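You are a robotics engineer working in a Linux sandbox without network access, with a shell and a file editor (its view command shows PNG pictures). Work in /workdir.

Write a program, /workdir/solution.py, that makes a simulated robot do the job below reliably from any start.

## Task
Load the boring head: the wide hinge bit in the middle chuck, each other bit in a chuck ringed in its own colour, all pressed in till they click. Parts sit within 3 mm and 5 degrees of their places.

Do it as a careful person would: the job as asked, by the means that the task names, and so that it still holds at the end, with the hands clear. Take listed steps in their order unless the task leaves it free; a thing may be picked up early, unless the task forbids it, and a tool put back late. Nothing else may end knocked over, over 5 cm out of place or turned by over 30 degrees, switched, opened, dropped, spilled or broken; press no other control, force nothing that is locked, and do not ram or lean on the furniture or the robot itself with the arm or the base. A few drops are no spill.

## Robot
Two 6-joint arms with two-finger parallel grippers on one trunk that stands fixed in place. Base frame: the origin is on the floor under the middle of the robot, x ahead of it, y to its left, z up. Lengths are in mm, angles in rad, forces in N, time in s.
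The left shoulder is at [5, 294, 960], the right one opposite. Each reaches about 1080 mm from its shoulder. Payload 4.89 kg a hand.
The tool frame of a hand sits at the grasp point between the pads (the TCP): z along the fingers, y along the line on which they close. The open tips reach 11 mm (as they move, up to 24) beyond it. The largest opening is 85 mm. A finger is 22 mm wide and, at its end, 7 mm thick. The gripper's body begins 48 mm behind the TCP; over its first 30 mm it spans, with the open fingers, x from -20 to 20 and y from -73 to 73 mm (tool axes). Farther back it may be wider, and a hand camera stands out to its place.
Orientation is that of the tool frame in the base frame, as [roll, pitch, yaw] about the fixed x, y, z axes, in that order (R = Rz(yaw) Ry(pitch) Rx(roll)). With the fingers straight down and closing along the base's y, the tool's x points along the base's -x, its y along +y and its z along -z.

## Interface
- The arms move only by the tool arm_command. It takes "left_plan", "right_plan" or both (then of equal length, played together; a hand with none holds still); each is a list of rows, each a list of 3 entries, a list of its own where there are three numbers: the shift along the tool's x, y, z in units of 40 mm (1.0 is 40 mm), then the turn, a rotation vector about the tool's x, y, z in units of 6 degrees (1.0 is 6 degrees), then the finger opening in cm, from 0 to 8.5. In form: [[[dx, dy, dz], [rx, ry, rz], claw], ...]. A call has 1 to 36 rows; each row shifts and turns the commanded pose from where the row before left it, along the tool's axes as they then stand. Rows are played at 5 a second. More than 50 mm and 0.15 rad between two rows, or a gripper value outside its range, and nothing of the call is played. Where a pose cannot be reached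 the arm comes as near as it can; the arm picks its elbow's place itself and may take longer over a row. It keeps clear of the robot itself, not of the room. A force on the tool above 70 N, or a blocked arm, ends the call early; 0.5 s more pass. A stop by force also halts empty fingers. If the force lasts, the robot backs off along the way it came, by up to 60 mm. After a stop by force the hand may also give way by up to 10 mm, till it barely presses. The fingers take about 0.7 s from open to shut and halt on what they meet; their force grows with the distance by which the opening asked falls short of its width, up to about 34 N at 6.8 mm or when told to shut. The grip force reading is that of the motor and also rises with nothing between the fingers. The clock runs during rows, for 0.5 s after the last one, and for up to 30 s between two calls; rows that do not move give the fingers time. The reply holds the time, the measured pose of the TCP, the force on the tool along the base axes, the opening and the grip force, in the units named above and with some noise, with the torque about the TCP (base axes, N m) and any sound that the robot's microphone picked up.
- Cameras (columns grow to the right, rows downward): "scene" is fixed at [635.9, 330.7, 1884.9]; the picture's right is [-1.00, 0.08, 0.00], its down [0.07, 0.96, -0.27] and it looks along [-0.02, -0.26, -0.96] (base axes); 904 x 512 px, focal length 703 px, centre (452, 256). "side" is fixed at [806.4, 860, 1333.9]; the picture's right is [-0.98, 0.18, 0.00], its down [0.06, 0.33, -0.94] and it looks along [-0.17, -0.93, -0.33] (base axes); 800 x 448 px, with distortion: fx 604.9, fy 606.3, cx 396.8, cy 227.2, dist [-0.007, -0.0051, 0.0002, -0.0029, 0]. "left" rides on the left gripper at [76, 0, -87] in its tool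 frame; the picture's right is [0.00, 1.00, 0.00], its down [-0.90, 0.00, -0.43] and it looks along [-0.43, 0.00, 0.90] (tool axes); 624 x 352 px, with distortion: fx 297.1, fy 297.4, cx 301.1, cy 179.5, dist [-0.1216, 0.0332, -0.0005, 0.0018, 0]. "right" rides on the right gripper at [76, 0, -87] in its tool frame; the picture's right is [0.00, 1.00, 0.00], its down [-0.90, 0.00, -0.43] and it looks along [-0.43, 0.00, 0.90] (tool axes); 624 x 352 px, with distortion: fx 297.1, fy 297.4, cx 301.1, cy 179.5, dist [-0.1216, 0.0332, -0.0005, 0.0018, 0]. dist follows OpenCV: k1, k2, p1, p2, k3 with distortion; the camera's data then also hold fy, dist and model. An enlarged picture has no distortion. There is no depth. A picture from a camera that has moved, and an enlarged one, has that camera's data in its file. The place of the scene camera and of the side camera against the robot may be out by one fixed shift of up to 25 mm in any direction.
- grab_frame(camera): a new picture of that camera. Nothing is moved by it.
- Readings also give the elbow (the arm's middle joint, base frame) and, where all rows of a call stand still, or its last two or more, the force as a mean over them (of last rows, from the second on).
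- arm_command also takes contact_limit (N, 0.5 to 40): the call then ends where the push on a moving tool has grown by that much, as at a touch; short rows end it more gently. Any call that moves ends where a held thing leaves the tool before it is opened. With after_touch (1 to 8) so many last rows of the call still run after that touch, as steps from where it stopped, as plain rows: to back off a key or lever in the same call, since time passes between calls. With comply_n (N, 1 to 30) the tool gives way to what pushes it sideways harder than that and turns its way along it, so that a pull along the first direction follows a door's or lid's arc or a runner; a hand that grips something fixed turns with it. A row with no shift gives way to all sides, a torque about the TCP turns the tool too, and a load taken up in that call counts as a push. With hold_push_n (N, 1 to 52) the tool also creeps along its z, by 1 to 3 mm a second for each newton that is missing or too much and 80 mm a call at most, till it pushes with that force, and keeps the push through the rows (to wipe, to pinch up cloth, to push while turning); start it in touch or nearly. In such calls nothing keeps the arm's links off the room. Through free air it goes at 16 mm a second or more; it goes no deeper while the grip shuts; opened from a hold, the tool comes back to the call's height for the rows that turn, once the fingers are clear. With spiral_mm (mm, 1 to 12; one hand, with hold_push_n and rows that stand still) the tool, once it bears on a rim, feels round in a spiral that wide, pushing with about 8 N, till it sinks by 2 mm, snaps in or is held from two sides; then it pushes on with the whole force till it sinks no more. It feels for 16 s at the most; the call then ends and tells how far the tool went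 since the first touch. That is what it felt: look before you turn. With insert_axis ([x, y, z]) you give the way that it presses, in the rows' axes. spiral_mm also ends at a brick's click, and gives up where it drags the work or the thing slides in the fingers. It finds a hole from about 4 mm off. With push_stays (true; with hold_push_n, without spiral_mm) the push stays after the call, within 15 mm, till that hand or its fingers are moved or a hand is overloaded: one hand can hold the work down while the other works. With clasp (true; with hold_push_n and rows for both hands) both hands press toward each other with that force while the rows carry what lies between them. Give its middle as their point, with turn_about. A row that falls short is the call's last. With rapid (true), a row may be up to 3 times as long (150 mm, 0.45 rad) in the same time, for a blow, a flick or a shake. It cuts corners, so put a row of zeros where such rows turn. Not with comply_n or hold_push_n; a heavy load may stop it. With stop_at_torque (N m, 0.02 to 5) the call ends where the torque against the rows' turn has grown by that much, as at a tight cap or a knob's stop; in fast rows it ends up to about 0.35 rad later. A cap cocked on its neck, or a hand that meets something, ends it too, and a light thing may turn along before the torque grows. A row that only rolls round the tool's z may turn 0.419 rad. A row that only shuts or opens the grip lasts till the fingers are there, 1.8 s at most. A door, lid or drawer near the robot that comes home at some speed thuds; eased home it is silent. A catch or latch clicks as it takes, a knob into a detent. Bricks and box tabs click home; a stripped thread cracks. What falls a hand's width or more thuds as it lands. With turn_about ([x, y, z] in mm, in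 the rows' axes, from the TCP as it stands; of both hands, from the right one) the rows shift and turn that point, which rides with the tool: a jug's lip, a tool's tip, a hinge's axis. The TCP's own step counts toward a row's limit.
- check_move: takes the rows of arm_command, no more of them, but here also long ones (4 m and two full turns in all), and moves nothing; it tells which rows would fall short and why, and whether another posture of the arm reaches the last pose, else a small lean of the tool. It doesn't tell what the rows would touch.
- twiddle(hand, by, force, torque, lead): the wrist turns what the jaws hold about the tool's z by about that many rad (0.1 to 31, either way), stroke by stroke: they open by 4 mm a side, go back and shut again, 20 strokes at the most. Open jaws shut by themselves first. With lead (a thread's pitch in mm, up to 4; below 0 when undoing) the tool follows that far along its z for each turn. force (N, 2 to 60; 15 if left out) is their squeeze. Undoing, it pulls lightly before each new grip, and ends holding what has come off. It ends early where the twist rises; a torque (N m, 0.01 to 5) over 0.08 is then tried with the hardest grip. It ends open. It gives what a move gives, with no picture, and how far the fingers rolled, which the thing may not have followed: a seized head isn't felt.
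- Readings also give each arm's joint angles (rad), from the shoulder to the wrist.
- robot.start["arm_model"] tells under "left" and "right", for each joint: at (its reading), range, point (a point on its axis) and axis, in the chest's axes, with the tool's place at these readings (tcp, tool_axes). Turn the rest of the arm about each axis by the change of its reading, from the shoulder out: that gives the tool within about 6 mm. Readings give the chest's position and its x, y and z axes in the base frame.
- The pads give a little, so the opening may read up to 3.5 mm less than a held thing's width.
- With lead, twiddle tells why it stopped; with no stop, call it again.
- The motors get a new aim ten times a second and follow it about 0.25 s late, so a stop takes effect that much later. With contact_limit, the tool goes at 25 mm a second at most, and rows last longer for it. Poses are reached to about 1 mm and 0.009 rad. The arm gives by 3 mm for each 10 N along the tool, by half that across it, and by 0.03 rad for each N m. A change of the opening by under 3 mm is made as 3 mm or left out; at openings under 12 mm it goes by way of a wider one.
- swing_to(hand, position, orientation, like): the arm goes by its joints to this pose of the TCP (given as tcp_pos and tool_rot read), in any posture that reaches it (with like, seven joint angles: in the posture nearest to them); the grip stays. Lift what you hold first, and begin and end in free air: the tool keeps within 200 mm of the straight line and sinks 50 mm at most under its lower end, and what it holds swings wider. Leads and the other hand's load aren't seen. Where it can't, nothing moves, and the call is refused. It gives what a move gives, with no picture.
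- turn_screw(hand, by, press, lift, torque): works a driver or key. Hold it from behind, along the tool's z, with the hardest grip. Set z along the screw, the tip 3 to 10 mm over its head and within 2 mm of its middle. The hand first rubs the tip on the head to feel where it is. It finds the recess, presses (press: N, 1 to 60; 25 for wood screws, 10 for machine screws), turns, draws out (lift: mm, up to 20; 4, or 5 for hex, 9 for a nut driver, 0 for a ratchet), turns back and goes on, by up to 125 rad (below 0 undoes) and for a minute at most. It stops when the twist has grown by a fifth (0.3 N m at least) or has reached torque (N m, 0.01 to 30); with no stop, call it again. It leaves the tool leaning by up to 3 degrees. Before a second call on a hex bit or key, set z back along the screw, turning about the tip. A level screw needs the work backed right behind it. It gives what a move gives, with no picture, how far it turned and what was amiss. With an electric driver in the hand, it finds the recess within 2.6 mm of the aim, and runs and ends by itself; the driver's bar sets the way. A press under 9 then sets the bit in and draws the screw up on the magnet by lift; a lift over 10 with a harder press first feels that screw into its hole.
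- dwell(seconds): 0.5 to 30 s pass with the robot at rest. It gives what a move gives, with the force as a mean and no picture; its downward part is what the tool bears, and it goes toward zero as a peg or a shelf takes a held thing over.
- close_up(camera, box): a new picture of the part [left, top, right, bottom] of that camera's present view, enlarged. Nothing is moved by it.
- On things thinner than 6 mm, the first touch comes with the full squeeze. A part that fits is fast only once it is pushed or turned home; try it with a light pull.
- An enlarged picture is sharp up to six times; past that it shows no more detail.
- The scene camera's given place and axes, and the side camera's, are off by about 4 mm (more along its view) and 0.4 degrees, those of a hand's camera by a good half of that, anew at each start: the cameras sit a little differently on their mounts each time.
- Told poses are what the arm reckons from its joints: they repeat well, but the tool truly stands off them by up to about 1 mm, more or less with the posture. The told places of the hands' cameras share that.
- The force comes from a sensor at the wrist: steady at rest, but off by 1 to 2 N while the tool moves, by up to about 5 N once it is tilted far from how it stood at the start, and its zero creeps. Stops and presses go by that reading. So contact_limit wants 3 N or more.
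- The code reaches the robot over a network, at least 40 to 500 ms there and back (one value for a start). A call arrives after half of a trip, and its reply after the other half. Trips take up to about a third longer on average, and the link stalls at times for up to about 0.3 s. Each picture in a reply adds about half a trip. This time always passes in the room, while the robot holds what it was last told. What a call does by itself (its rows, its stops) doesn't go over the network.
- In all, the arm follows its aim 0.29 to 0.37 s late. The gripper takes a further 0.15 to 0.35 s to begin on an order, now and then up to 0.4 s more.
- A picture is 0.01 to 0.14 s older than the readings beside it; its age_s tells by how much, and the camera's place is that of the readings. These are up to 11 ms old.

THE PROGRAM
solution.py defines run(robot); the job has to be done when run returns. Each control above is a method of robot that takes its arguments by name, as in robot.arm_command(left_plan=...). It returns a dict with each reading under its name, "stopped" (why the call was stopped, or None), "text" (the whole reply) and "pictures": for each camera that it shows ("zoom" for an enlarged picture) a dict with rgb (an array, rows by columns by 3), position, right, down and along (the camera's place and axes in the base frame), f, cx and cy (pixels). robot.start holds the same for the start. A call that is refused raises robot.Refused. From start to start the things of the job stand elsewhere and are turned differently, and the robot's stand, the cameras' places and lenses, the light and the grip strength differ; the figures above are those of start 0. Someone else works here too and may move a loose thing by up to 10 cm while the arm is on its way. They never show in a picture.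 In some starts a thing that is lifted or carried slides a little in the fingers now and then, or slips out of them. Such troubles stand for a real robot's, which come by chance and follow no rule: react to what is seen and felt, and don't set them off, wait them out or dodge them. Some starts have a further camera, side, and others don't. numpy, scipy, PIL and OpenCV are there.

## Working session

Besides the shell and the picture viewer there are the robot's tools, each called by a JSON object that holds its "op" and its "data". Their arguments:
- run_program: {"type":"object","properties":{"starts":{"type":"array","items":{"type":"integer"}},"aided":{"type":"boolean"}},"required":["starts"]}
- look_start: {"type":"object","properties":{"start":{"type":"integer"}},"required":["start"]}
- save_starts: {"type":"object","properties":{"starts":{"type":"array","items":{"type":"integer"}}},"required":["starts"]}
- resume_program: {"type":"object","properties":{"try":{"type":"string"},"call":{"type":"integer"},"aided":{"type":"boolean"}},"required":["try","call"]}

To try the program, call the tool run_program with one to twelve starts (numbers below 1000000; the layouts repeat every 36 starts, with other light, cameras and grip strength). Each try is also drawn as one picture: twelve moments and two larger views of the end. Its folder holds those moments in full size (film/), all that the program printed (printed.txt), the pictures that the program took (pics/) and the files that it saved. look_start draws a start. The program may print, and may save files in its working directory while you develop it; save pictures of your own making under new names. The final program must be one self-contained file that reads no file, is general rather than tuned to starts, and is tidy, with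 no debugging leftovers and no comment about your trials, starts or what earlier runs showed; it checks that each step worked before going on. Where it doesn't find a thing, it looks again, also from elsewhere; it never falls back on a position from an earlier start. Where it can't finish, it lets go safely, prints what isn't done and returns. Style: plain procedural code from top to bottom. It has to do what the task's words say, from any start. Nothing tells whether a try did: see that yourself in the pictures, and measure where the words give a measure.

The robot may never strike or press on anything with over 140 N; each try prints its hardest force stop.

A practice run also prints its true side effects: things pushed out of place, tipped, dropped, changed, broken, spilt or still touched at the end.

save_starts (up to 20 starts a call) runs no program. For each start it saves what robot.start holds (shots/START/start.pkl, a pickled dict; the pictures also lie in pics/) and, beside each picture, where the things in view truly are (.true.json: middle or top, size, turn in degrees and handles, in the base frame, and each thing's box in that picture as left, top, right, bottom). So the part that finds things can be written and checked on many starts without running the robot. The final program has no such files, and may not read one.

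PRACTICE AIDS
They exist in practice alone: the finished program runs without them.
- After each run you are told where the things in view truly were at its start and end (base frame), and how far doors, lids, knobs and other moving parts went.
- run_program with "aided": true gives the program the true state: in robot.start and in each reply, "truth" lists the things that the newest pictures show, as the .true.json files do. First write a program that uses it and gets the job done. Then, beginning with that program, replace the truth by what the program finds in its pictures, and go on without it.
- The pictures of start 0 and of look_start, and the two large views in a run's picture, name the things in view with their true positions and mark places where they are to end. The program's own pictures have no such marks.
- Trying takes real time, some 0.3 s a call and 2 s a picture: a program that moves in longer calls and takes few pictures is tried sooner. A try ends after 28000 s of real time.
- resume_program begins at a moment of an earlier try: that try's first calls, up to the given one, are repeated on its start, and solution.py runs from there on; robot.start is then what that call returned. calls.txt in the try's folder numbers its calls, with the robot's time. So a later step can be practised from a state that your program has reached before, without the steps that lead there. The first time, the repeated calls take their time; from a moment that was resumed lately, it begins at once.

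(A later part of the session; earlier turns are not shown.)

```bash
cd /workdir && cat src/60_job.py
```

```text
def find_head(job):
    """Find the head roughly with a fixed camera."""
    for camera in [name for name in ("scene", "side", "scene") if name in job.cameras]:
        score, *head = search_head(look(job, camera), np.array([750.0, 0, 0]), 400, BENCH_GUESS)
        if score > 0.7:
            return tuple(head)
    raise RuntimeError("the boring head is not to be seen")


def measure_head(job, hand):
    """Put a hand's camera right by the hand's own fingers, and measure the head with it."""
    use_hand(job, hand)
    job.openings[hand] = WIDEST
    for viewpoint in viewpoints(job, hand, job.head[0], 150):
        travel(job, viewpoint)
        pic, pose = look(job, hand), pose_of(job, hand)
        position, share = fit_fingers(pic, pose, WIDEST)
        if share > 0.6:
            job.offsets[hand] = job.offsets[hand] + pose[1].T @ (pose[0] - position)
            pic = look(job, hand, row_of(*job.head, 2, 200), 45)
            score, *head = search_head(pic, job.head[0], 150, bench_of(job))
            (middle, heading), share = fit_head(pic, head, 5)
            if score > 0.7 and share > 0.5:
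                return middle, level(heading) * np.sign(level(heading) @ (job.head[0] - job.bases["right"])), pic
    raise RuntimeError("the chucks are not to be seen from the %s hand" % hand)


def survey_head(job):
    """Measure the head, read its rings, and put the scene camera right by it."""
    for hand in HANDS[::-1]:
        job.hand = hand
        park(job)
    job.head = find_head(job)
    (seen, _), _ = fit_head(look(job, "scene", row_of(*job.head, 2, 200), 25), job.head, 12)
    middles, ways, pics = zip(*(measure_head(job, hand) for hand in HANDS))
    job.head = np.mean(middles, 0), heading_of(np.mean(ways, 0))
    job.offsets["scene"] = job.offsets["scene"] + job.head[0] - seen
    job.rings = [ring_paint(pics[0], chuck) for chuck in row_of(*job.head, CHUCKS, CHUCK_PITCH)]
    job.rings[CHUCKS // 2] = "hinge"


def bench_of(job):
    return job.head[0][2] - CHUCK_HEIGHT


def supports(job):
    """The heights of the bench, the rack and the head's case."""
    return bench_of(job) + np.array([0, RACK_HEIGHT, CHUCK_HEIGHT - CHUCK_LENGTH])


def cameras_over_bench(job):
    """Bring one camera after another to bear on the bench, and yield it with the square that it is to search."""
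    park(job)
    yield "scene", job.head[0], 380
    for along, across in ((0, 1), (1, 1), (-1, 1), (1, 0), (0, -1), (1, -1), (-1, -1), (2, 1)):
        point = job.head[0] + 130 * along * level(job.head[1]) + 90 * across * level(job.head[1] + np.pi / 2) - 60 * UP
        hand = min(HANDS, key=lambda hand: length(point - job.bases[hand]))
        for viewpoint in viewpoints(job, hand, point, 200)[:1]:
            use_hand(job, hand)
            job.openings[hand] = WIDEST
            travel(job, viewpoint)
            yield hand, point, 200


def survey_rack(job):
    """Find the rack and the bits that stand in it."""
    for camera, middle, half in cameras_over_bench(job):
        score, rack, _ = search_rack(look(job, camera), middle, half, bench_of(job))
        if score > 0.5:
            pic = look(job, camera, row_of(*rack, 2, 300), 45)
            score, rack, kinds = search_rack(pic, rack[0], 170, bench_of(job))
            rack, share = fit_rack(pic, rack, kinds)
            if score > 0.6 and share > 0.35:
                job.rack = rack
                job.loose = [make_bit(kind, slot - SHANK * UP, UP)
                             for kind, slot in zip(kinds, row_of(*rack, SLOTS, SLOT_PITCH)) if kind]
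                return
    raise RuntimeError("the rack is not to be seen")


def misses_near(job, bit):
    return sum(length(bit.foot - place) < 20 for place in job.misses)


def find_stray(job, kind):
    """Find a bit that lies, leans or stands on the bench, the rack or the head. Places that led to nothing count for less."""
    fixtures, solids, (bench, rack_top, case_top) = fixture_solids(job.head, job.rack), known_solids(job), supports(job)
    squares = [grid(job.rack[0], 250, bench), grid(job.rack[0], 170, rack_top), grid(job.head[0], 130, case_top)]
    for camera, middle, half in cameras_over_bench(job):
        pic, guesses, found = look(job, camera), [], []
        for points in [grid(middle, half, bench)] + squares:
            guesses += search_lying(pic, kind, points, solids, 4)
            guesses += [search_standing(pic, kind, points, solids)] if kind != "hinge" else []
        for lean in LEANS:
            guesses += search_lying(pic, kind, grid((job.head[0] + job.rack[0]) / 2, 200, bench), solids, 2, lean)
        for score, bit in sorted(guesses, key=lambda guess: -guess[0]):
            if rests_on(bit, fixtures, solids) and score > max([0.3] + [best - 0.7 for best, _ in found]):
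                bit, share = fit_loose(look(job, camera, ends_of(bit), 30), bit, solids)
                if share > LEAST_SHARE:
                    found.append((score + share - 0.12 * misses_near(job, bit), bit))
        worth, bit = max(found, key=lambda entry: entry[0], default=(0, None))
        if worth > 1.2:
            job.loose.append(bit)
            return bit
    job.patience -= 6
    raise RuntimeError("no %s bit is to be seen" % kind)


def bore_seen(job, chuck):
    """Whether the scene camera sees into a chuck's bore."""
    points = grid(row_of(*job.head, CHUCKS, CHUCK_PITCH)[chuck], 20, job.head[0][2])
    return bore_response(look(job, "scene"), points)[length(points - points[20, 20]) < 3].max() > 0.6


def choose_bit(job, chuck):
    """The bit for a chuck: one that has fallen into it, else the nearest in the rack, else one from elsewhere."""
    kind = job.rings[chuck]
    if job.rack is None or kind == "hinge":
        survey_rack(job)
        fallen = make_bit(kind, seat_of(job, kind, chuck).foot + DETENT * UP, UP)
        if not misses_near(job, fallen) and not bore_seen(job, chuck):
            job.loose.append(fallen)
            return fallen
    bits = [bit for bit in job.loose if bit.kind == kind]
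    if bits:
        return min(bits, key=lambda bit: length(bit.foot - job.bases["right"]))
    if kind != "hinge" and all(bit.kind != "hinge" for bit in job.loose):
        # The hinge bit has the same stem: it is found first, so that it is not taken for a dowel bit.
        attempt(job, find_stray, "hinge")
    return find_stray(job, kind)


def measure_loose(job, bit):
    """See from close by just where a loose bit is."""
    solids, guesses = known_solids(job, bit), [bit]
    pic = look(job, job.hand, ends_of(bit), 25 if stands(bit) else 45)
    if not stands(bit):
        support = min(supports(job), key=lambda height: abs(height + 7 - ends_of(bit)[:, 2].min()))
        guesses += [search_lying(pic, bit.kind, grid(ends_of(bit).mean(0), 80, support), solids, 1)[0][1]]
    seen, share = max((fit_loose(pic, guess, solids) for guess in guesses), key=lambda fit: fit[1])
    if share < LEAST_SHARE or bit.kind not in ("hinge", bit_paint(pic, seen, solids)):
        job.misses.append(bit.foot)
        raise RuntimeError("the %s bit is not where it was" % bit.kind)
    bit.foot, bit.axis = seen.foot, seen.axis


def measure_grip(job, wary):
    """See how the bit has slid or turned in the fingers. One view tells its distance badly: if wary, slight turns are left out."""
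    pose = pose_of(job, job.hand)
    bit, closing = in_room(job.grip.held, pose), pose[1][:, 1]
    pic = look(job, job.hand, ends_of(bit), 35)
    pivot = (pose[0] + 16 * pose[1][:, 2] - bit.foot) @ bit.axis
    across = np.cross(closing, bit.axis)
    slides = [shift(6 * bit.axis), shift(closing), swing(across, 1)]
    slid, slid_share = seen, share = fit_bit(pic, bit, slides, [], pivot)
    for degrees in (0, -12, 12, -24, 24, -36, 36, -48, 48):
        for slide in (0, 10, 20, 30, -10):
            if share < 0.6 or degrees == slide == 0:
                axis = turn(np.radians(degrees) * closing) @ bit.axis
                guess = make_bit(bit.kind, bit.foot + pivot * bit.axis - (pivot + slide) * axis, axis)
                turned, better = fit_bit(pic, guess, slides + [shift(4 * across), swing(closing, 7)], [], pivot + slide)
                marked = length(turned.foot - slid.foot) > 4.5 or length(turned.axis - slid.axis) > np.radians(3)
                if better > max(share, slid_share + wary * (0.12 if marked else 0.2)):
                    seen, share = turned, better
    if share < LEAST_SHARE:
        raise RuntimeError("the %s bit is not to be seen in the fingers" % bit.kind)
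    job.grip.held = in_tool(seen, pose)


def seen_in_chuck(job, seat, proud):
    """Whether the hand's camera shows the bit upright in its chuck, about this far from home."""
    bit = make_bit(seat.kind, seat.foot + proud * UP, UP)
    twists = [shift(2 * level(0.0)), shift(2 * level(np.pi / 2)), shift(4 * UP), swing(level(0.0), 2), swing(level(np.pi / 2), 2)]
    seen, share = fit_bit(look(job, job.hand, ends_of(bit), 25), bit, twists, known_solids(job), SHANK)
    return share > LEAST_SHARE and length((seen.foot - seat.foot)[:2]) < 6 and seen.foot[2] - seat.foot[2] < SHANK - 3


# ---------------------------------------------------------------- handling the bits

def pick(job, bit, plan):
    """Look at a bit from close by, take it with the planned hand and grip, and lift it."""
    use_hand(job, plan.hand)
    job.openings[job.hand] = min(plan.pick.opening + 25, WIDEST)
    position, axes = plan.pick.pose
    back = min((bench_of(job) + 125 - position[2]) / -axes[2, 2], 110)
    travel(job, within_reach(job, job.hand, backed(plan.pick.pose, back)))
    measure_loose(job, bit)
    hold = best_hold(job, job.hand, plan.grip, bit, known_solids(job, bit), lift_for(bit))
    if hold.merit == -np.inf:
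        raise RuntimeError("the %s bit cannot be taken as planned" % bit.kind)
    job.openings[job.hand] = hold.opening
    travel(job, backed(hold.pose, 45))
    if glide(job, hold.pose, 6, contact_limit=6) and length(pose_of(job, job.hand)[0] - hold.pose[0]) > 2:
        job.blocked.append(hold.pose)
        raise RuntimeError("the fingers met something on their way to the bit")
    job.grip = SimpleNamespace(held=in_tool(bit, pose_of(job, job.hand)), width=plan.grip.width, origin=bit)
    job.loose = [other for other in job.loose if other is not bit]
    set_fingers(job, 0)
    if abs(finger_gap(job) - job.grip.width) > 3.5:
        job.blocked.append(hold.pose)
        let_go(job, hold.opening)
        raise RuntimeError("the fingers did not close on the %s bit" % bit.kind)
    glide(job, raised(pose_of(job, job.hand), lift_for(bit)), 8)
    check_grip(job)


def let_go(job, opening):
    job.grip = None
    set_fingers(job, opening)
    glide(job, backed(pose_of(job, job.hand), 45), 12)


def lay_down(job, targets):
    """Lower the held bit at the best of these places till it is felt to rest. Returns the bit as it is left."""
    start = pose_of(job, job.hand)
    for gap in (0, 10, 25):
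        holds = [best_hold(job, job.hand, job.grip, make_bit(target.kind, target.foot + gap * UP, target.axis),
                           known_solids(job), lift_for(target)) for target in targets]
        hold, target = max(zip(holds, targets), key=lambda pair: pair[0].merit, default=(None, None))
        if hold and hold.merit > -np.inf:
            travel(job, raised(hold.pose, lift_for(target)))
            if not glide(job, raised(hold.pose, -8 - gap), 2, contact_limit=3):
                travel(job, start)
                raise RuntimeError("nothing was felt under the bit")
            let_go(job, hold.opening)
            job.loose.append(target)
            return target
    raise RuntimeError("there is no place to lay the bit down")


def depth_in(job, seat):
    return seat.foot[2] + SHANK - in_room(job.grip.held, pose_of(job, job.hand)).foot[2]


def seating_hold(job, seat):
    hold = best_hold(job, job.hand, job.grip, seat, known_solids(job), SHANK + HOVER)
    if hold.merit == -np.inf:
        raise RuntimeError("the chuck cannot be reached with the bit as it is held")
    return hold


def tap_for_bore(job, seat, hold):
    """From just over the chuck, dip the shank at one spot after another till it goes in. Returns whether it did.

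    The first spot is where the last such bit went in from this hand, since the camera's error stays the same.
    """
    ways = level(heading_of(hold.pose[1][:, 1]) + np.array([np.pi / 2, 0]))
    key, last, lift = (job.hand, seat.kind == "hinge"), np.zeros(2), []
    for spot in TAPS + job.aims.get(key, 0):
        nudge(job, lift + [(spot - last) @ ways, np.zeros(3)] + [-DIP / 3 * UP] * 3, rest=3)
        check_grip(job)
        reached = ways @ (pose_of(job, job.hand)[0] - hold.pose[0])
        if depth_in(job, seat) > 3.5:
            job.aims[key] = np.clip(reached, -2.5, 2.5)
            return True
        last, lift = spot + (reached - spot) / 4, [DIP / 2 * UP] * 2
    return False


def enter_chuck(job, seat):
    """Bring the held bit over its chuck and its shank into the bore, as far as the detent. It may jam if it is held askew."""
    for firmest, wary in ((7, True), (12, True), (12, False), (16, False), (16, False)):
        travel(job, raised(seating_hold(job, seat).pose, SHANK + HOVER), SLIDE)
        measure_grip(job, wary)
        hold = seating_hold(job, seat)
        if length(pose_of(job, job.hand)[0] - raised(hold.pose, SHANK + HOVER)[0]) > 6:
            travel(job, raised(hold.pose, SHANK + HOVER - 8))
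        met = glide(job, raised(hold.pose, SHANK + 3), 4, contact_limit=5)
        check_grip(job)
        zero_force(job)
        job.clicked = False
        if not met and tap_for_bore(job, seat, hold):
            bear_down(job, hold.pose[0][2] + 8, firmest)
            if job.clicked or depth_in(job, seat) > 7 and seen_in_chuck(job, seat, SHANK - depth_in(job, seat)):
                return hold
        glide(job, raised(pose_of(job, job.hand), depth_in(job, seat) + HOVER), 8)
    raise RuntimeError("the bit did not go into its chuck")


def press_dowel(job, hold):
    """Press with the bit in the fingers; if it slides, the pads come to bear on its collar."""
    for firmest in (36, 44, 52):
        bear_down(job, hold.pose[0][2] - 25, firmest)
        if job.clicked:
            break
        set_fingers(job, hold.opening)
        zero_force(job)
        set_fingers(job, 0)
    let_go(job, hold.opening)


def press_hinge(job, seat, hold):
    """Leave the bit standing in the bore and press on its disc, a fingertip on each side of the spur."""
    job.grip = None
    set_fingers(job, hold.opening)
    axes = hold.pose[1]
    home = ends_of(seat)[1] - axes @ (9.5, 0, tip_reach(13) - 1), axes
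    glide(job, raised(pose_of(job, job.hand), home[0][2] + 22 - pose_of(job, job.hand)[0][2]), 8)
    set_fingers(job, 13)
    for firmest in (36, 44, 52):
        glide(job, raised(home, 14), 6)
        zero_force(job)
        bear_down(job, home[0][2] - 5, firmest)
        glide(job, raised(home, 20), 8)
        if job.clicked:
            break
    job.openings[job.hand] = 60.0
    glide(job, backed(pose_of(job, job.hand), 30), 12)


def seat_bit(job, chuck):
    """Put the held bit in a chuck, press it till it clicks, let go, and see that it stands there."""
    seat = seat_of(job, job.grip.held.kind, chuck)
    hold = enter_chuck(job, seat)
    if seat.kind == "hinge":
        press_hinge(job, seat, hold)
    else:
        press_dowel(job, hold)
    if not (seen_in_chuck(job, seat, 0) or job.clicked):
        raise RuntimeError("the %s bit is not in its chuck" % seat.kind)
    job.placed[chuck] = seat
    if job.clicked:
        job.done.add(chuck)


def places_for(job, bit):
    return free_places(look(job, "scene"), bit, job.head, known_solids(job, bit))


def load(job, chuck):
    """Take a bit of the right kind to a chuck. One that lies badly is first laid down where it can be taken well."""
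    bit = choose_bit(job, chuck)
    options = loading_options(job, bit, chuck)
    plan = plan_loading(job, bit, options, known_solids(job, bit))
    for _ in range(3):
        if plan and (stands(bit) or plan.merit > -11):
            break
        park(job)
        shifting = plan_shifting(job, bit, options, places_for(job, bit))
        if shifting is None or plan and plan.merit > shifting.merit + 2:
            break
        pick(job, bit, shifting)
        bit = lay_down(job, [shifting.target])
        plan = plan_loading(job, bit, options, known_solids(job, bit))
    if plan is None:
        job.misses.append(bit.foot)
        job.patience -= 3
        raise RuntimeError("there is no way to take the %s bit" % bit.kind)
    pick(job, bit, plan)
    seat_bit(job, chuck)


def put_back(job):
    """Return the held bit to where it was taken; if it is held too badly for that, lay it on bare bench."""
    glide(job, raised(pose_of(job, job.hand), 25), 8)
    origin = job.grip.origin
    returnable = best_hold(job, job.hand, job.grip, origin, known_solids(job), lift_for(origin)).merit > -np.inf
    lay_down(job, [origin] if returnable else places_for(job, origin))


def free_hand(job):
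    """After trouble: set down what the hand holds, draw the hand clear, and forget where the loose things were."""
    if job.grip is None:
        glide(job, backed(pose_of(job, job.hand), 45), 12)
    elif not attempt(job, put_back) and job.grip:
        pose = pose_of(job, job.hand)
        glide(job, raised(pose, bench_of(job) - pose[0][2]), 4, contact_limit=3)
        let_go(job, min(job.grip.width + 8, WIDEST))
    attempt(job, park)
    job.rack, job.loose = None, []


def start_job(robot):
    start = robot.start
    job = SimpleNamespace(robot=robot, now=start, hand="left", grip=None, clicked=False, idle_force=np.zeros(3),
                          head=None, rings=[], rack=None, loose=[], misses=[], blocked=[], placed={}, done=set(),
                          aims={}, patience=0, leeway=0, cameras=dict(start["pictures"]), homes={}, bases={}, openings={})
    job.offsets = {camera: np.zeros(3) for camera in job.cameras}
    for hand in HANDS:
        position, axes = pose_of(job, hand)
        job.cameras[hand] = moved_camera(job.cameras[hand], -axes.T @ position, axes.T)
        job.bases[hand] = np.add(start["chest position"], start["arm_model"][hand]["point"][0])
        job.homes[hand] = job.bases[hand] * (1, 1.07, 1) + (340, 0, 300), np.diag([-1.0, 1.0, -1.0])
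        job.openings[hand] = WIDEST
    return job


def attempt(job, step, *arguments):
    """Run a step. Returns whether it went without trouble."""
    try:
        step(job, *arguments)
        return True
    except (RuntimeError, job.robot.Refused) as trouble:
        print("Trouble:", trouble)
        return False


def run(robot):
    job = start_job(robot)
    if any(attempt(job, survey_head) for _ in range(2)):
        # From the far end, so that the hand never leans over a loaded bit, and the wide bit last.
        for chuck in (6, 5, 4, 2, 1, 0, 3):
            job.patience, job.leeway = 14, 0
            while job.patience > 0 and not job.grip and not attempt(job, load, chuck):
                attempt(job, free_hand)
                job.patience, job.leeway = job.patience - 1, min(job.leeway + 1.5, 3)
    attempt(job, park)
    missing = sorted(set(range(CHUCKS)) - job.done)
    print("Not done: no bit has clicked into chucks %s." % missing if missing else "All the bits have clicked in.")
```

```bash
cd /workdir && cat src/30_vision.py src/35_fit.py | head -c 29000
```

```text
# ---------------------------------------------------------------- pictures

def project(pic, points):
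    """Pixel places of points; those behind the camera land far outside the picture."""
    d = np.asarray(points, float) - pic["position"]
    depth = np.maximum(d @ pic["along"], 1e-3)
    x, y = np.clip(d @ pic["right"] / depth, -1.6, 1.6), np.clip(d @ pic["down"] / depth, -1.6, 1.6)
    if "dist" in pic:
        k1, k2, p1, p2, k3 = pic["dist"]
        r2 = x * x + y * y
        k = 1 + r2 * (k1 + r2 * (k2 + r2 * k3))
        x, y = (x * k + 2 * p1 * x * y + p2 * (r2 + 2 * x * x),
                y * k + 2 * p2 * x * y + p1 * (r2 + 2 * y * y))
    return np.stack([x * pic["f"] + pic["cx"] - 0.5, y * pic.get("fy", pic["f"]) + pic["cy"] - 0.5], -1)


def in_picture(pic, pixels, border=1):
    return ((pixels >= border) & (pixels < np.array(pic["rgb"].shape[1::-1]) - 1 - border)).all(-1)


def sample(image, pixels):
    pixels = np.asarray(pixels, np.float32)
    return cv2.remap(image, pixels[..., 0], pixels[..., 1], cv2.INTER_LINEAR, borderMode=cv2.BORDER_REPLICATE)


def pixels_per_mm(pic, point):
    return pic["f"] / np.linalg.norm(point - pic["position"])


def grid(middle, half, z):
    """The points of a level square at 1 mm steps; the first index runs along x."""
    steps = np.arange(-half, half + 1.0)
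    return np.stack(np.broadcast_arrays(middle[0] + steps[:, None], middle[1] + steps[None, :], z), -1)


def top_view(pic, points):
    """The picture's colours at the points of a grid, and which of these it shows."""
    middle = points[len(points) // 2, len(points) // 2]
    image = cv2.GaussianBlur(pic["rgb"].astype(np.float32), (0, 0), max(0.3, 0.4 * pixels_per_mm(pic, middle)))
    pixels = project(pic, points)
    return sample(image, pixels), in_picture(pic, pixels)


def disc(radius):
    steps = np.arange(-int(radius), int(radius) + 1)
    return (np.hypot(steps[:, None], steps[None, :]) <= radius).astype(np.uint8)


def disc_mean(image, radius):
    return cv2.filter2D(image.astype(np.float32), -1, disc(radius) / disc(radius).sum())


def shifted(image, offset):
    """The image read at this offset from each of its places."""
    matrix = np.float32([[1, 0, -offset[1]], [0, 1, -offset[0]]])
    return cv2.warpAffine(image, matrix, image.shape[::-1], flags=cv2.INTER_NEAREST)


def ring_values(image, radius):
    return np.array([shifted(image, radius * level(a)) for a in np.radians(np.arange(0, 360, 30))])


def redness(rgb):
    return (rgb[..., 0] - rgb[..., 1:].max(-1)) / (rgb[..., 0] + 25)


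def wood_level(rgb, shown):
    """The brightness of the bench's wood in the green channel."""
    wood = shown & (rgb[..., 0] > 1.12 * rgb[..., 2]) & (redness(rgb) < 0.25)
    return float(np.percentile(rgb[..., 1][wood], 70)) if wood.sum() > 200 else 200.0


def dimness(rgb, wood):
    """1 on red or black paint and in holes, 0 on wood."""
    return ramp(rgb[..., 1] / wood, 0.58, 0.33).astype(np.float32)


def best_row(response, points, count, pitch):
    """Score, middle and heading of the row of evenly spaced peaks in a response over a grid."""
    response = cv2.GaussianBlur(cv2.dilate(response.astype(np.float32), disc(2)), (0, 0), 1.2)
    best = (-np.inf, None, None)
    for heading in np.radians(np.arange(-90, 90, 1.0)):
        total = sum(shifted(response, p) for p in row_of(np.zeros(3), heading, count, pitch)) / count
        place = np.unravel_index(total.argmax(), total.shape)
        if total[place] > best[0]:
            best = (float(total[place]), points[place], heading)
    return best


def bore_response(pic, points):
    """Over a grid on the chucks' tops: how like a dark bore in a bright face."""
    rgb, shown = top_view(pic, points)
    light = np.log(rgb.max(-1) + 12)
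    return ramp(np.sort(ring_values(disc_mean(light, 1), 7.5), 0)[1] - disc_mean(light, 3), 0, 0.7) * shown


def search_head(pic, middle, half, bench):
    points = grid(middle, half, bench + CHUCK_HEIGHT)
    return best_row(bore_response(pic, points), points, CHUCKS, CHUCK_PITCH)


def slot_responses(pic, points):
    """Over a grid: how like the underside of an upright dowel bit's collar, how like an empty hole, and how red."""
    rgb, shown = top_view(pic, points)
    wood = wood_level(rgb, shown)
    collar = [top_view(pic, points + rise * UP)[0] for rise in (2, 10, 18)]
    bit = np.mean([ring_values(dimness(layer, wood), 6.7).mean(0) for layer in collar], 0)
    bit = bit - 1.2 * np.maximum(ring_values(dimness(rgb, wood), 14).mean(0) - 0.15, 0)
    red = disc_mean(np.mean([redness(layer) for layer in collar], 0), 7)
    light = np.log(rgb[..., 1] + 12)
    hole = (np.sort(ring_values(light, 8.5), 0)[2] - disc_mean(light, 3)) / 0.7
    return np.clip(bit, 0, 1) * shown, np.clip(hole, 0, 1) * shown, red


def search_rack(pic, middle, half, bench):
    """The rack's row of slots, each with a standing bit or an empty hole: score, rack, and the kind in each slot."""
    points = grid(middle, half, bench + RACK_HEIGHT)
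    bit, hole, red = slot_responses(pic, points)
    score, middle, heading = best_row(np.maximum(bit, hole), points, SLOTS, SLOT_PITCH)
    # Holes in the bench may carry the row on: the rack is the stretch of it with the same wood round each slot.
    slots = row_of(middle, heading, SLOTS + 4, SLOT_PITCH)
    bit, hole, red = ([(image * (length(points - slot) < 5)).max() for slot in slots] for image in (bit, hole, red))
    rounds = sample(np.float32(pic["rgb"]), project(pic, slots[:, None] + 19 * level(np.radians(np.arange(0, 360, 10.0)))))
    tints = np.array([np.median(redness(rgb[rgb[:, 1] >= np.median(rgb[:, 1])])) for rgb in rounds])
    alike = ramp(np.abs(tints - np.median(tints[2:-2])), 0.055, 0.015)
    first = np.convolve(np.maximum(bit, hole) + alike, np.ones(SLOTS), "valid").argmax()
    kinds = [None if full < 0.5 else "red" if tint > 0.25 else "black" for full, tint in zip(bit, red)]
    return score, (slots[first + SLOTS // 2], heading), kinds[first:first + SLOTS]

def hidden_from(eye, points, solids):
    """Which points of a grid these solids hide from this eye."""
    hidden, z = np.zeros(points.shape[:2], np.uint8), points[0, 0, 2]
    for middle, axes, half, is_round in solids:
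        rim = level(np.radians(np.arange(0, 360, 45.0))) if is_round else np.sign(level(np.radians([45, 135, 225, 315])))
        corners = middle + (np.vstack([rim + UP, rim - UP]) * half) @ axes.T
        if z < corners[:, 2].max() < eye[2] - 10:
            shadow = eye + (corners - eye) * ((eye[2] - z) / (eye[2] - np.maximum(corners[:, 2:], z)))
            cv2.fillConvexPoly(hidden, cv2.convexHull(np.round(shadow - points[0, 0])[:, 1::-1].astype(np.int32)), 1)
    return hidden > 0


def search_lying(pic, kind, points, solids, count, lean=0):
    """The likeliest places of a bit that lies on this grid, flat or leaning, as (score, bit)."""
    model = lying_bit(kind, np.zeros(3), 0.0, 0.0, lean)
    # Each part: stations along the bit, what it is made of, offsets across it, and its weight.
    parts = [((5, 14), "shank", (0,), 0.75), ((25, 30, 35), "paint", (-4, 4), 1.0), ((46, 53, 60), "paint", (0,), 1.5),
             ((72,), "disc", (-12, -6, 0, 6, 12), 1.0) if kind == "hinge" else ((67, 72), "paint", (0,), 1.0)]
    probes = []
    for stations, stuff, offsets, weight in parts:
        layer = points + (model.foot[2] + np.mean(stations) * model.axis[2]) * UP
        rgb, shown = top_view(pic, layer)
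        shown &= ~hidden_from(pic["position"], layer, solids)
        wood = wood_level(rgb, shown)
        dim, dark = dimness(rgb, wood), dimness(rgb, 0.7 * wood)
        warmth = (rgb[..., 0] - rgb[..., 2]) / (rgb.max(-1) + 25)
        plain, grey = ramp(warmth, -0.35, -0.2), ramp(warmth, 0.22, 0.1)
        red = ramp(redness(rgb), 0.25, 0.45)
        likeness = {"paint": red if kind == "red" else dark * (1 - red), "shank": grey * (1 - dark),
                    "disc": np.maximum(dim, grey)}[stuff]
        inside = disc_mean(np.where(shown, likeness * plain, 0.5), 2)
        outside = disc_mean(np.where(shown, plain * (1 - np.maximum(dark, grey * (0.3 + 0.7 * dim))), 0.7), 2)
        for along in stations:
            probes += [(inside, along, across, weight) for across in offsets]
            probes += [(outside, along, side * (radius_at(kind, along) + 5), 0.75) for side in (-1, 1)]
        if stuff != "paint":
            probes.append((outside, -6 if stuff == "shank" else 91, 0, 1.0))
    total = sum(probe[3] for probe in probes)
    found = []
    for heading in np.radians(np.arange(0, 360, 6.0)):
        ahead, left = level(heading) * model.axis[0], level(heading + np.pi / 2)
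        score = sum(weight / total * shifted(image, (along - 40) * ahead + across * left)
                    for image, along, across, weight in probes)
        place = np.unravel_index(score.argmax(), score.shape)
        found.append((float(score[place]), lying_bit(kind, points[place], heading, points[place][2], lean)))
    best = []
    for score, bit in sorted(found, key=lambda entry: -entry[0]):
        if all(length(bit.foot - other.foot) > 25 for _, other in best):
            best.append((score, bit))
    return best[:count]


def search_standing(pic, kind, points, solids):
    """The likeliest place of a dowel bit that stands on its foot on this grid, as (score, bit)."""
    bit, _, red = slot_responses(pic, points + SHANK * UP)
    score = bit * ((red > 0.25) == (kind == "red")) * ~hidden_from(pic["position"], points + 30 * UP, solids)
    place = np.unravel_index(score.argmax(), score.shape)
    return float(score[place]), make_bit(kind, points[place], UP)


def bare_bench(pic, points, head, solids):
    """Over a grid on the bench: the biggest patch that is as warm in colour as the wood round the head, or paler in glare."""
    rgb, shown = top_view(pic, points)
    shown &= ~hidden_from(pic["position"], points, solids) & (redness(rgb) < 0.2)
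    light, warmth = rgb[..., 1], disc_mean(rgb[..., 0] - rgb[..., 2], 2)
    wood = shown & (length((points - head[0])[..., :2]) < 150) & (warmth > 0.1 * (light + 40))
    if wood.sum() < 500:
        return np.zeros(shown.shape, np.uint8)
    light, warmth = light / np.median(light[wood]), warmth / np.median(warmth[wood])
    bare = shown & (light > 0.65) & (warmth * np.maximum(light, 1) ** 3 > 0.7) & (warmth < 1.5 * light)
    patches, _ = ndimage.label(ndimage.binary_opening(bare, disc(5)))
    return np.uint8(patches == 1 + np.bincount(patches.ravel(), minlength=2)[1:].argmax())


def free_places(pic, bit, head, solids):
    """Places for a bit to lie on bare bench, well inside its edges; a few for each heading."""
    bench = head[0][2] - CHUCK_HEIGHT
    points = grid((head[0] + bit.foot) / 2, 300, bench)
    patch = bare_bench(pic, points, head, solids)
    if not patch.any():
        return []
    top = cv2.fillConvexPoly(np.zeros_like(patch), cv2.convexHull(cv2.findNonZero(patch)), 1)
    room, inland = (np.float32(ndimage.distance_transform_edt(area)) for area in (patch, top))
    far = length(points - bit.foot) / 25 + np.maximum(length(points[..., :2]) - 820, 0) / 12
    places = []
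    for heading in np.radians(np.arange(0, 360, 20.0)):
        ahead, left = level(heading), level(heading + np.pi / 2)
        least = np.min([shifted(room, along * ahead + across * left) for along, across in
                        ((-40, 0), (-25, 0), (-10, -10), (-10, 10), (10, 0), (32, 0), (32, -20), (32, 20))], 0)
        exposed = sum(np.maximum(80 - shifted(inland, along * ahead), 0) for along in (-32, 32)) / 10
        score = np.where(least > 9, np.minimum(least, 20) - far - exposed, -np.inf)
        for _ in range(2):
            place = np.unravel_index(score.argmax(), score.shape)
            if score[place] > -np.inf:
                places.append(lying_bit(bit.kind, points[place], heading, bench))
            score[length(points - points[place]) < 60] = -np.inf
    return places


# ---------------------------------------------------------------- fitting outlines to edges

def bit_outline(kind, foot, axis, eye):
    """Points and tangents of the outline that a bit shows to this eye."""
    profile = SHAPE[kind]
    sight = eye - foot
    toward = unit(sight - (sight @ axis) * axis)
    aside = np.cross(axis, toward)
    points, tangents = [], []
    for (start, radius), (end, _) in zip(profile, profile[1:]):
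        if end - start > 1.9:
            lean = np.arccos(min(radius / max(sight @ toward, 1e-6), 1.0))
            for side in (-1, 1):
                along = np.arange(start + 1, end - 0.5, 1.0 if radius > 4 else 2.5)[:, None]
                points.append(foot + along * axis + radius * (np.cos(lean) * toward + side * np.sin(lean) * aside))
                tangents.append(np.broadcast_to(side * axis, points[-1].shape))
    steps = np.diff(profile, axis=0)
    for (along, radius), before, after in zip(profile[1:], steps, steps[1:]):
        angles = np.linspace(0, 2 * np.pi, int(6 * radius), endpoint=False)[:, None]
        out = np.cos(angles) * toward + np.sin(angles) * aside
        rim = foot + along * axis + radius * out
        faces = [((eye - rim) * (step[0] * out - step[1] * axis)).sum(-1) > 0 for step in (before, after)]
        points.append(rim[faces[0] != faces[1]])
        tangents.append((np.cross(axis, out) * np.where(faces[0], -1, 1)[:, None])[faces[0] != faces[1]])
    points, tangents = np.concatenate(points), np.concatenate(tangents)
    rays = points[:, None] + unit(eye - points)[:, None] * np.arange(1.0, 70.0, 1.5)[:, None] - foot
    along = rays @ axis
    free = (np.linalg.norm(rays - along[..., None] * axis, axis=-1) > radius_at(kind, along) - 0.2).all(1)
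    return points[free], tangents[free]


def circles(middles, radius):
    """Points and tangents of level circles."""
    angles = np.radians(np.arange(0, 360, 15.0))
    return ((middles[:, None] + radius * level(angles)).reshape(-1, 3),
            np.tile(level(angles + np.pi / 2), (len(middles), 1)))


def edge_profiles(pic, points, tangents, motions):
    """For each outline point in view: the edges across it, and how far each motion moves it across."""
    pixels = project(pic, points)
    keep = in_picture(pic, pixels, 3)
    points, tangents, pixels, motions = points[keep], tangents[keep], pixels[keep], motions[:, keep]
    if not keep.any():
        return np.zeros((0, len(EDGE_OFFSETS))), np.zeros((0, len(motions)))
    scale = pixels_per_mm(pic, points.mean(0))
    ahead = unit(project(pic, points + 0.1 * tangents) - pixels)
    across = ahead[:, ::-1] * (1, -1)
    moves = ((project(pic, points + 0.01 * motions) - pixels) * across).sum(-1).T * 100 / scale
    image = cv2.GaussianBlur(pic["rgb"].astype(np.float32), (0, 0), max(0.6, 0.15 * scale))
    line = pixels[:, None] + across[:, None] * (EDGE_OFFSETS * scale)[:, None]
    colours = sum(sample(image, line + ahead[:, None] * step * scale) for step in (-1.0, -0.5, 0.0, 0.5, 1.0)) / 5
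    slopes = ndimage.gaussian_filter1d(colours, 0.2 / EDGE_STEP, axis=1, order=1) / EDGE_STEP
    peaks = length(slopes) == ndimage.maximum_filter1d(length(slopes), 5, axis=1)
    slope = length(slopes / np.sqrt(colours + 4)) * max(0.5, 1.75 / scale)
    return peaks * slope ** 2 / (slope ** 2 + 1.5 ** 2), moves


def fit_outline(pic, outline, origin, axes, twists, shrinking=0.5):
    """Move a pose so that its outline lies on the edges in a picture.

    outline(origin, axes) gives points and tangents. Each twist (shift, turn about the origin) is a
    way in which the pose may be off, and how far; blur may also shrink the outline all round.
    Returns the pose and the share of the outline that found an edge.
    """
    rng = np.random.default_rng(0)
    twists = np.array(twists, float).reshape(-1, 6)
    count = len(twists) + 1
    done, share = np.zeros(count), 0.0
    for spread, widths in ((0.55, (1.6, 1.2, 0.9, 0.6)), (0.15, (0.7, 0.5, 0.35)), (0.05, (0.35, 0.25, 0.25, 0.25))):
        points, tangents = outline(origin, axes)
        motions = twists[:, None, :3] + np.cross(twists[:, None, 3:], points - origin)
        edges, moves = edge_profiles(pic, points, tangents, motions)
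        if len(edges) < 40:
            return origin, axes, 0.0
        moves = np.c_[moves, np.full(len(moves), shrinking)]
        best, cover = np.zeros(count), np.eye(count) * spread ** 2
        for width in widths:
            taps = np.arange(-int(3 * width / EDGE_STEP), int(3 * width / EDGE_STEP) + 1)
            near = np.max([np.roll(edges, tap, 1) * np.exp(-0.5 * (tap * EDGE_STEP / width) ** 2) for tap in taps], 0)
            tries = np.vstack([best, rng.multivariate_normal(best, cover, 4000 if spread > 0.5 else 1000)])
            cells = np.clip(np.round((tries @ moves.T + done[-1] * shrinking) / EDGE_STEP).astype(int) + len(EDGE_OFFSETS) // 2,
                            0, len(EDGE_OFFSETS) - 1)
            shares = near[np.arange(len(near)), cells].mean(1)
            order = np.argsort(0.03 * ((tries + done) ** 2).sum(1) - shares)
            best, share = tries[order[0]], shares[order[0]]
            cover = 2 * np.cov(tries[order[:40]].T) + np.eye(count) * 1e-5
        done += best
        origin, axes = origin + best[:-1] @ twists[:, :3], turn(best[:-1] @ twists[:, 3:]) @ axes
    return origin, axes, float(share)


def shift(vector):
    return np.r_[vector, 0, 0, 0]


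def swing(axis, degrees):
    return np.r_[0, 0, 0, np.radians(degrees) * axis]


def in_sight(points, eye, solids, margin=-0.5):
    rays = points[:, None] + unit(eye - points)[:, None] * np.arange(1.0, 130.0, 4.0)[:, None]
    return clearance(rays, 0, solids, 2.0) > margin


def fit_bit(pic, bit, twists, solids, pivot=40.0):
    """Fit a bit, turning it about a point this far along it. Returns the bit and the fit's share."""
    def outline(origin, way):
        points, tangents = bit_outline(bit.kind, origin - pivot * way, way, pic["position"])
        seen = in_sight(points, pic["position"], solids)
        return points[seen], tangents[seen]
    origin, axis, share = fit_outline(pic, outline, bit.foot + pivot * bit.axis, bit.axis, twists)
    return make_bit(bit.kind, origin - pivot * axis, axis), share


def fit_loose(pic, bit, solids):
    """Fit a bit that stands upright at a known height, one that lies, or one that leans with its lower end set down."""
    if stands(bit):
        return fit_bit(pic, bit, [shift(6 * level(0.0)), shift(6 * level(np.pi / 2))], solids)
    pivot, play = (40 - 38 * np.sign(bit.axis[2]), 8) if abs(bit.axis[2]) > 0.27 else (40, 4)
    twists = [shift(5 * level(0.0)), shift(5 * level(np.pi / 2)), shift((2.5 if bit.kind == "hinge" else 1.5) * UP),
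              swing(UP, 6.5), swing(unit(np.cross(UP, bit.axis)), play)]
    guesses = [make_bit(bit.kind, bit.foot + along * level(heading_of(bit.axis)), bit.axis) for along in (0, -7, 7)]
    return max((fit_bit(pic, guess, twists, solids, pivot) for guess in guesses), key=lambda fit: fit[1])


def fit_head(pic, head, reach):
    """Fit the row of bores. Returns the head and the fit's share."""
    def outline(middle, way):
        return circles(row_of(middle, heading_of(way), CHUCKS, CHUCK_PITCH), BORE)
    twists = [shift(reach * way) for way in np.eye(3)] + [swing(UP, reach / 3)]
    middle, way, share = fit_outline(pic, outline, head[0], level(head[1]), twists)
    return (middle, heading_of(way)), share


def fit_rack(pic, rack, filled):
    """Fit the row of slots, each with a standing bit or an empty hole. Returns the rack and the fit's share."""
    def outline(middle, way):
        parts = [bit_outline("red", slot - SHANK * UP, UP, pic["position"]) if full else circles(slot[None], BORE)
                 for slot, full in zip(row_of(middle, heading_of(way), SLOTS, SLOT_PITCH), filled)]
        points, tangents = (np.concatenate(part) for part in zip(*parts))
        return points[points[:, 2] > middle[2] - 0.1], tangents[points[:, 2] > middle[2] - 0.1]
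    twists = [shift(4 * level(0.0)), shift(4 * level(np.pi / 2)), swing(UP, 2)]
    middle, way, share = fit_outline(pic, outline, rack[0], level(rack[1]), twists)
    return (middle, heading_of(way)), share


def fit_fingers(pic, pose, opening):
    """Fit the edges of the two pads. Returns where the picture puts the TCP, and the fit's share."""
    tip, points, tangents = tip_reach(opening), [], []
    for y in (-opening / 2, opening / 2):
        points += [(x, y, tip) for x in np.arange(-7, 7.5)] + [(-11, y, tip - back) for back in np.arange(5, 20)]
        points += [(8.4, y + np.sign(y) * out, tip) for out in np.arange(2, 7, 0.5)]
        tangents += [(1, 0, 0)] * 15 + [(0, 0, 1)] * 15 + [(0, 1, 0)] * 10

    def outline(origin, axes):
        return origin + np.array(points) @ axes.T, np.array(tangents) @ axes.T
    position, _, share = fit_outline(pic, outline, *pose, [shift(5 * way) for way in np.eye(3)], shrinking=0)
    return position, share


def paint_at(pic, points):
    return "red" if np.sum(redness(sample(np.float32(pic["rgb"]), project(pic, points[None]))) > 0.25) > 0.3 * len(points) else "black"


def ring_paint(pic, chuck):
    """The colour of a chuck's ring, on the side that faces the camera."""
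    facing = heading_of(pic["position"] - chuck) + np.radians(np.arange(-80, 81, 10.0))
    return paint_at(pic, np.vstack([chuck + 11.5 * level(facing) - depth * UP for depth in (3, 5, 7)]))


def bit_paint(pic, bit, solids):
    """The colour of a dowel bit, where nothing hides it."""
    points = bit.foot + np.outer(np.arange(24.0, 72.0), bit.axis)
    return paint_at(pic, np.vstack([points[-1], points[in_sight(points, pic["position"], solids, 1.5)]]))
```

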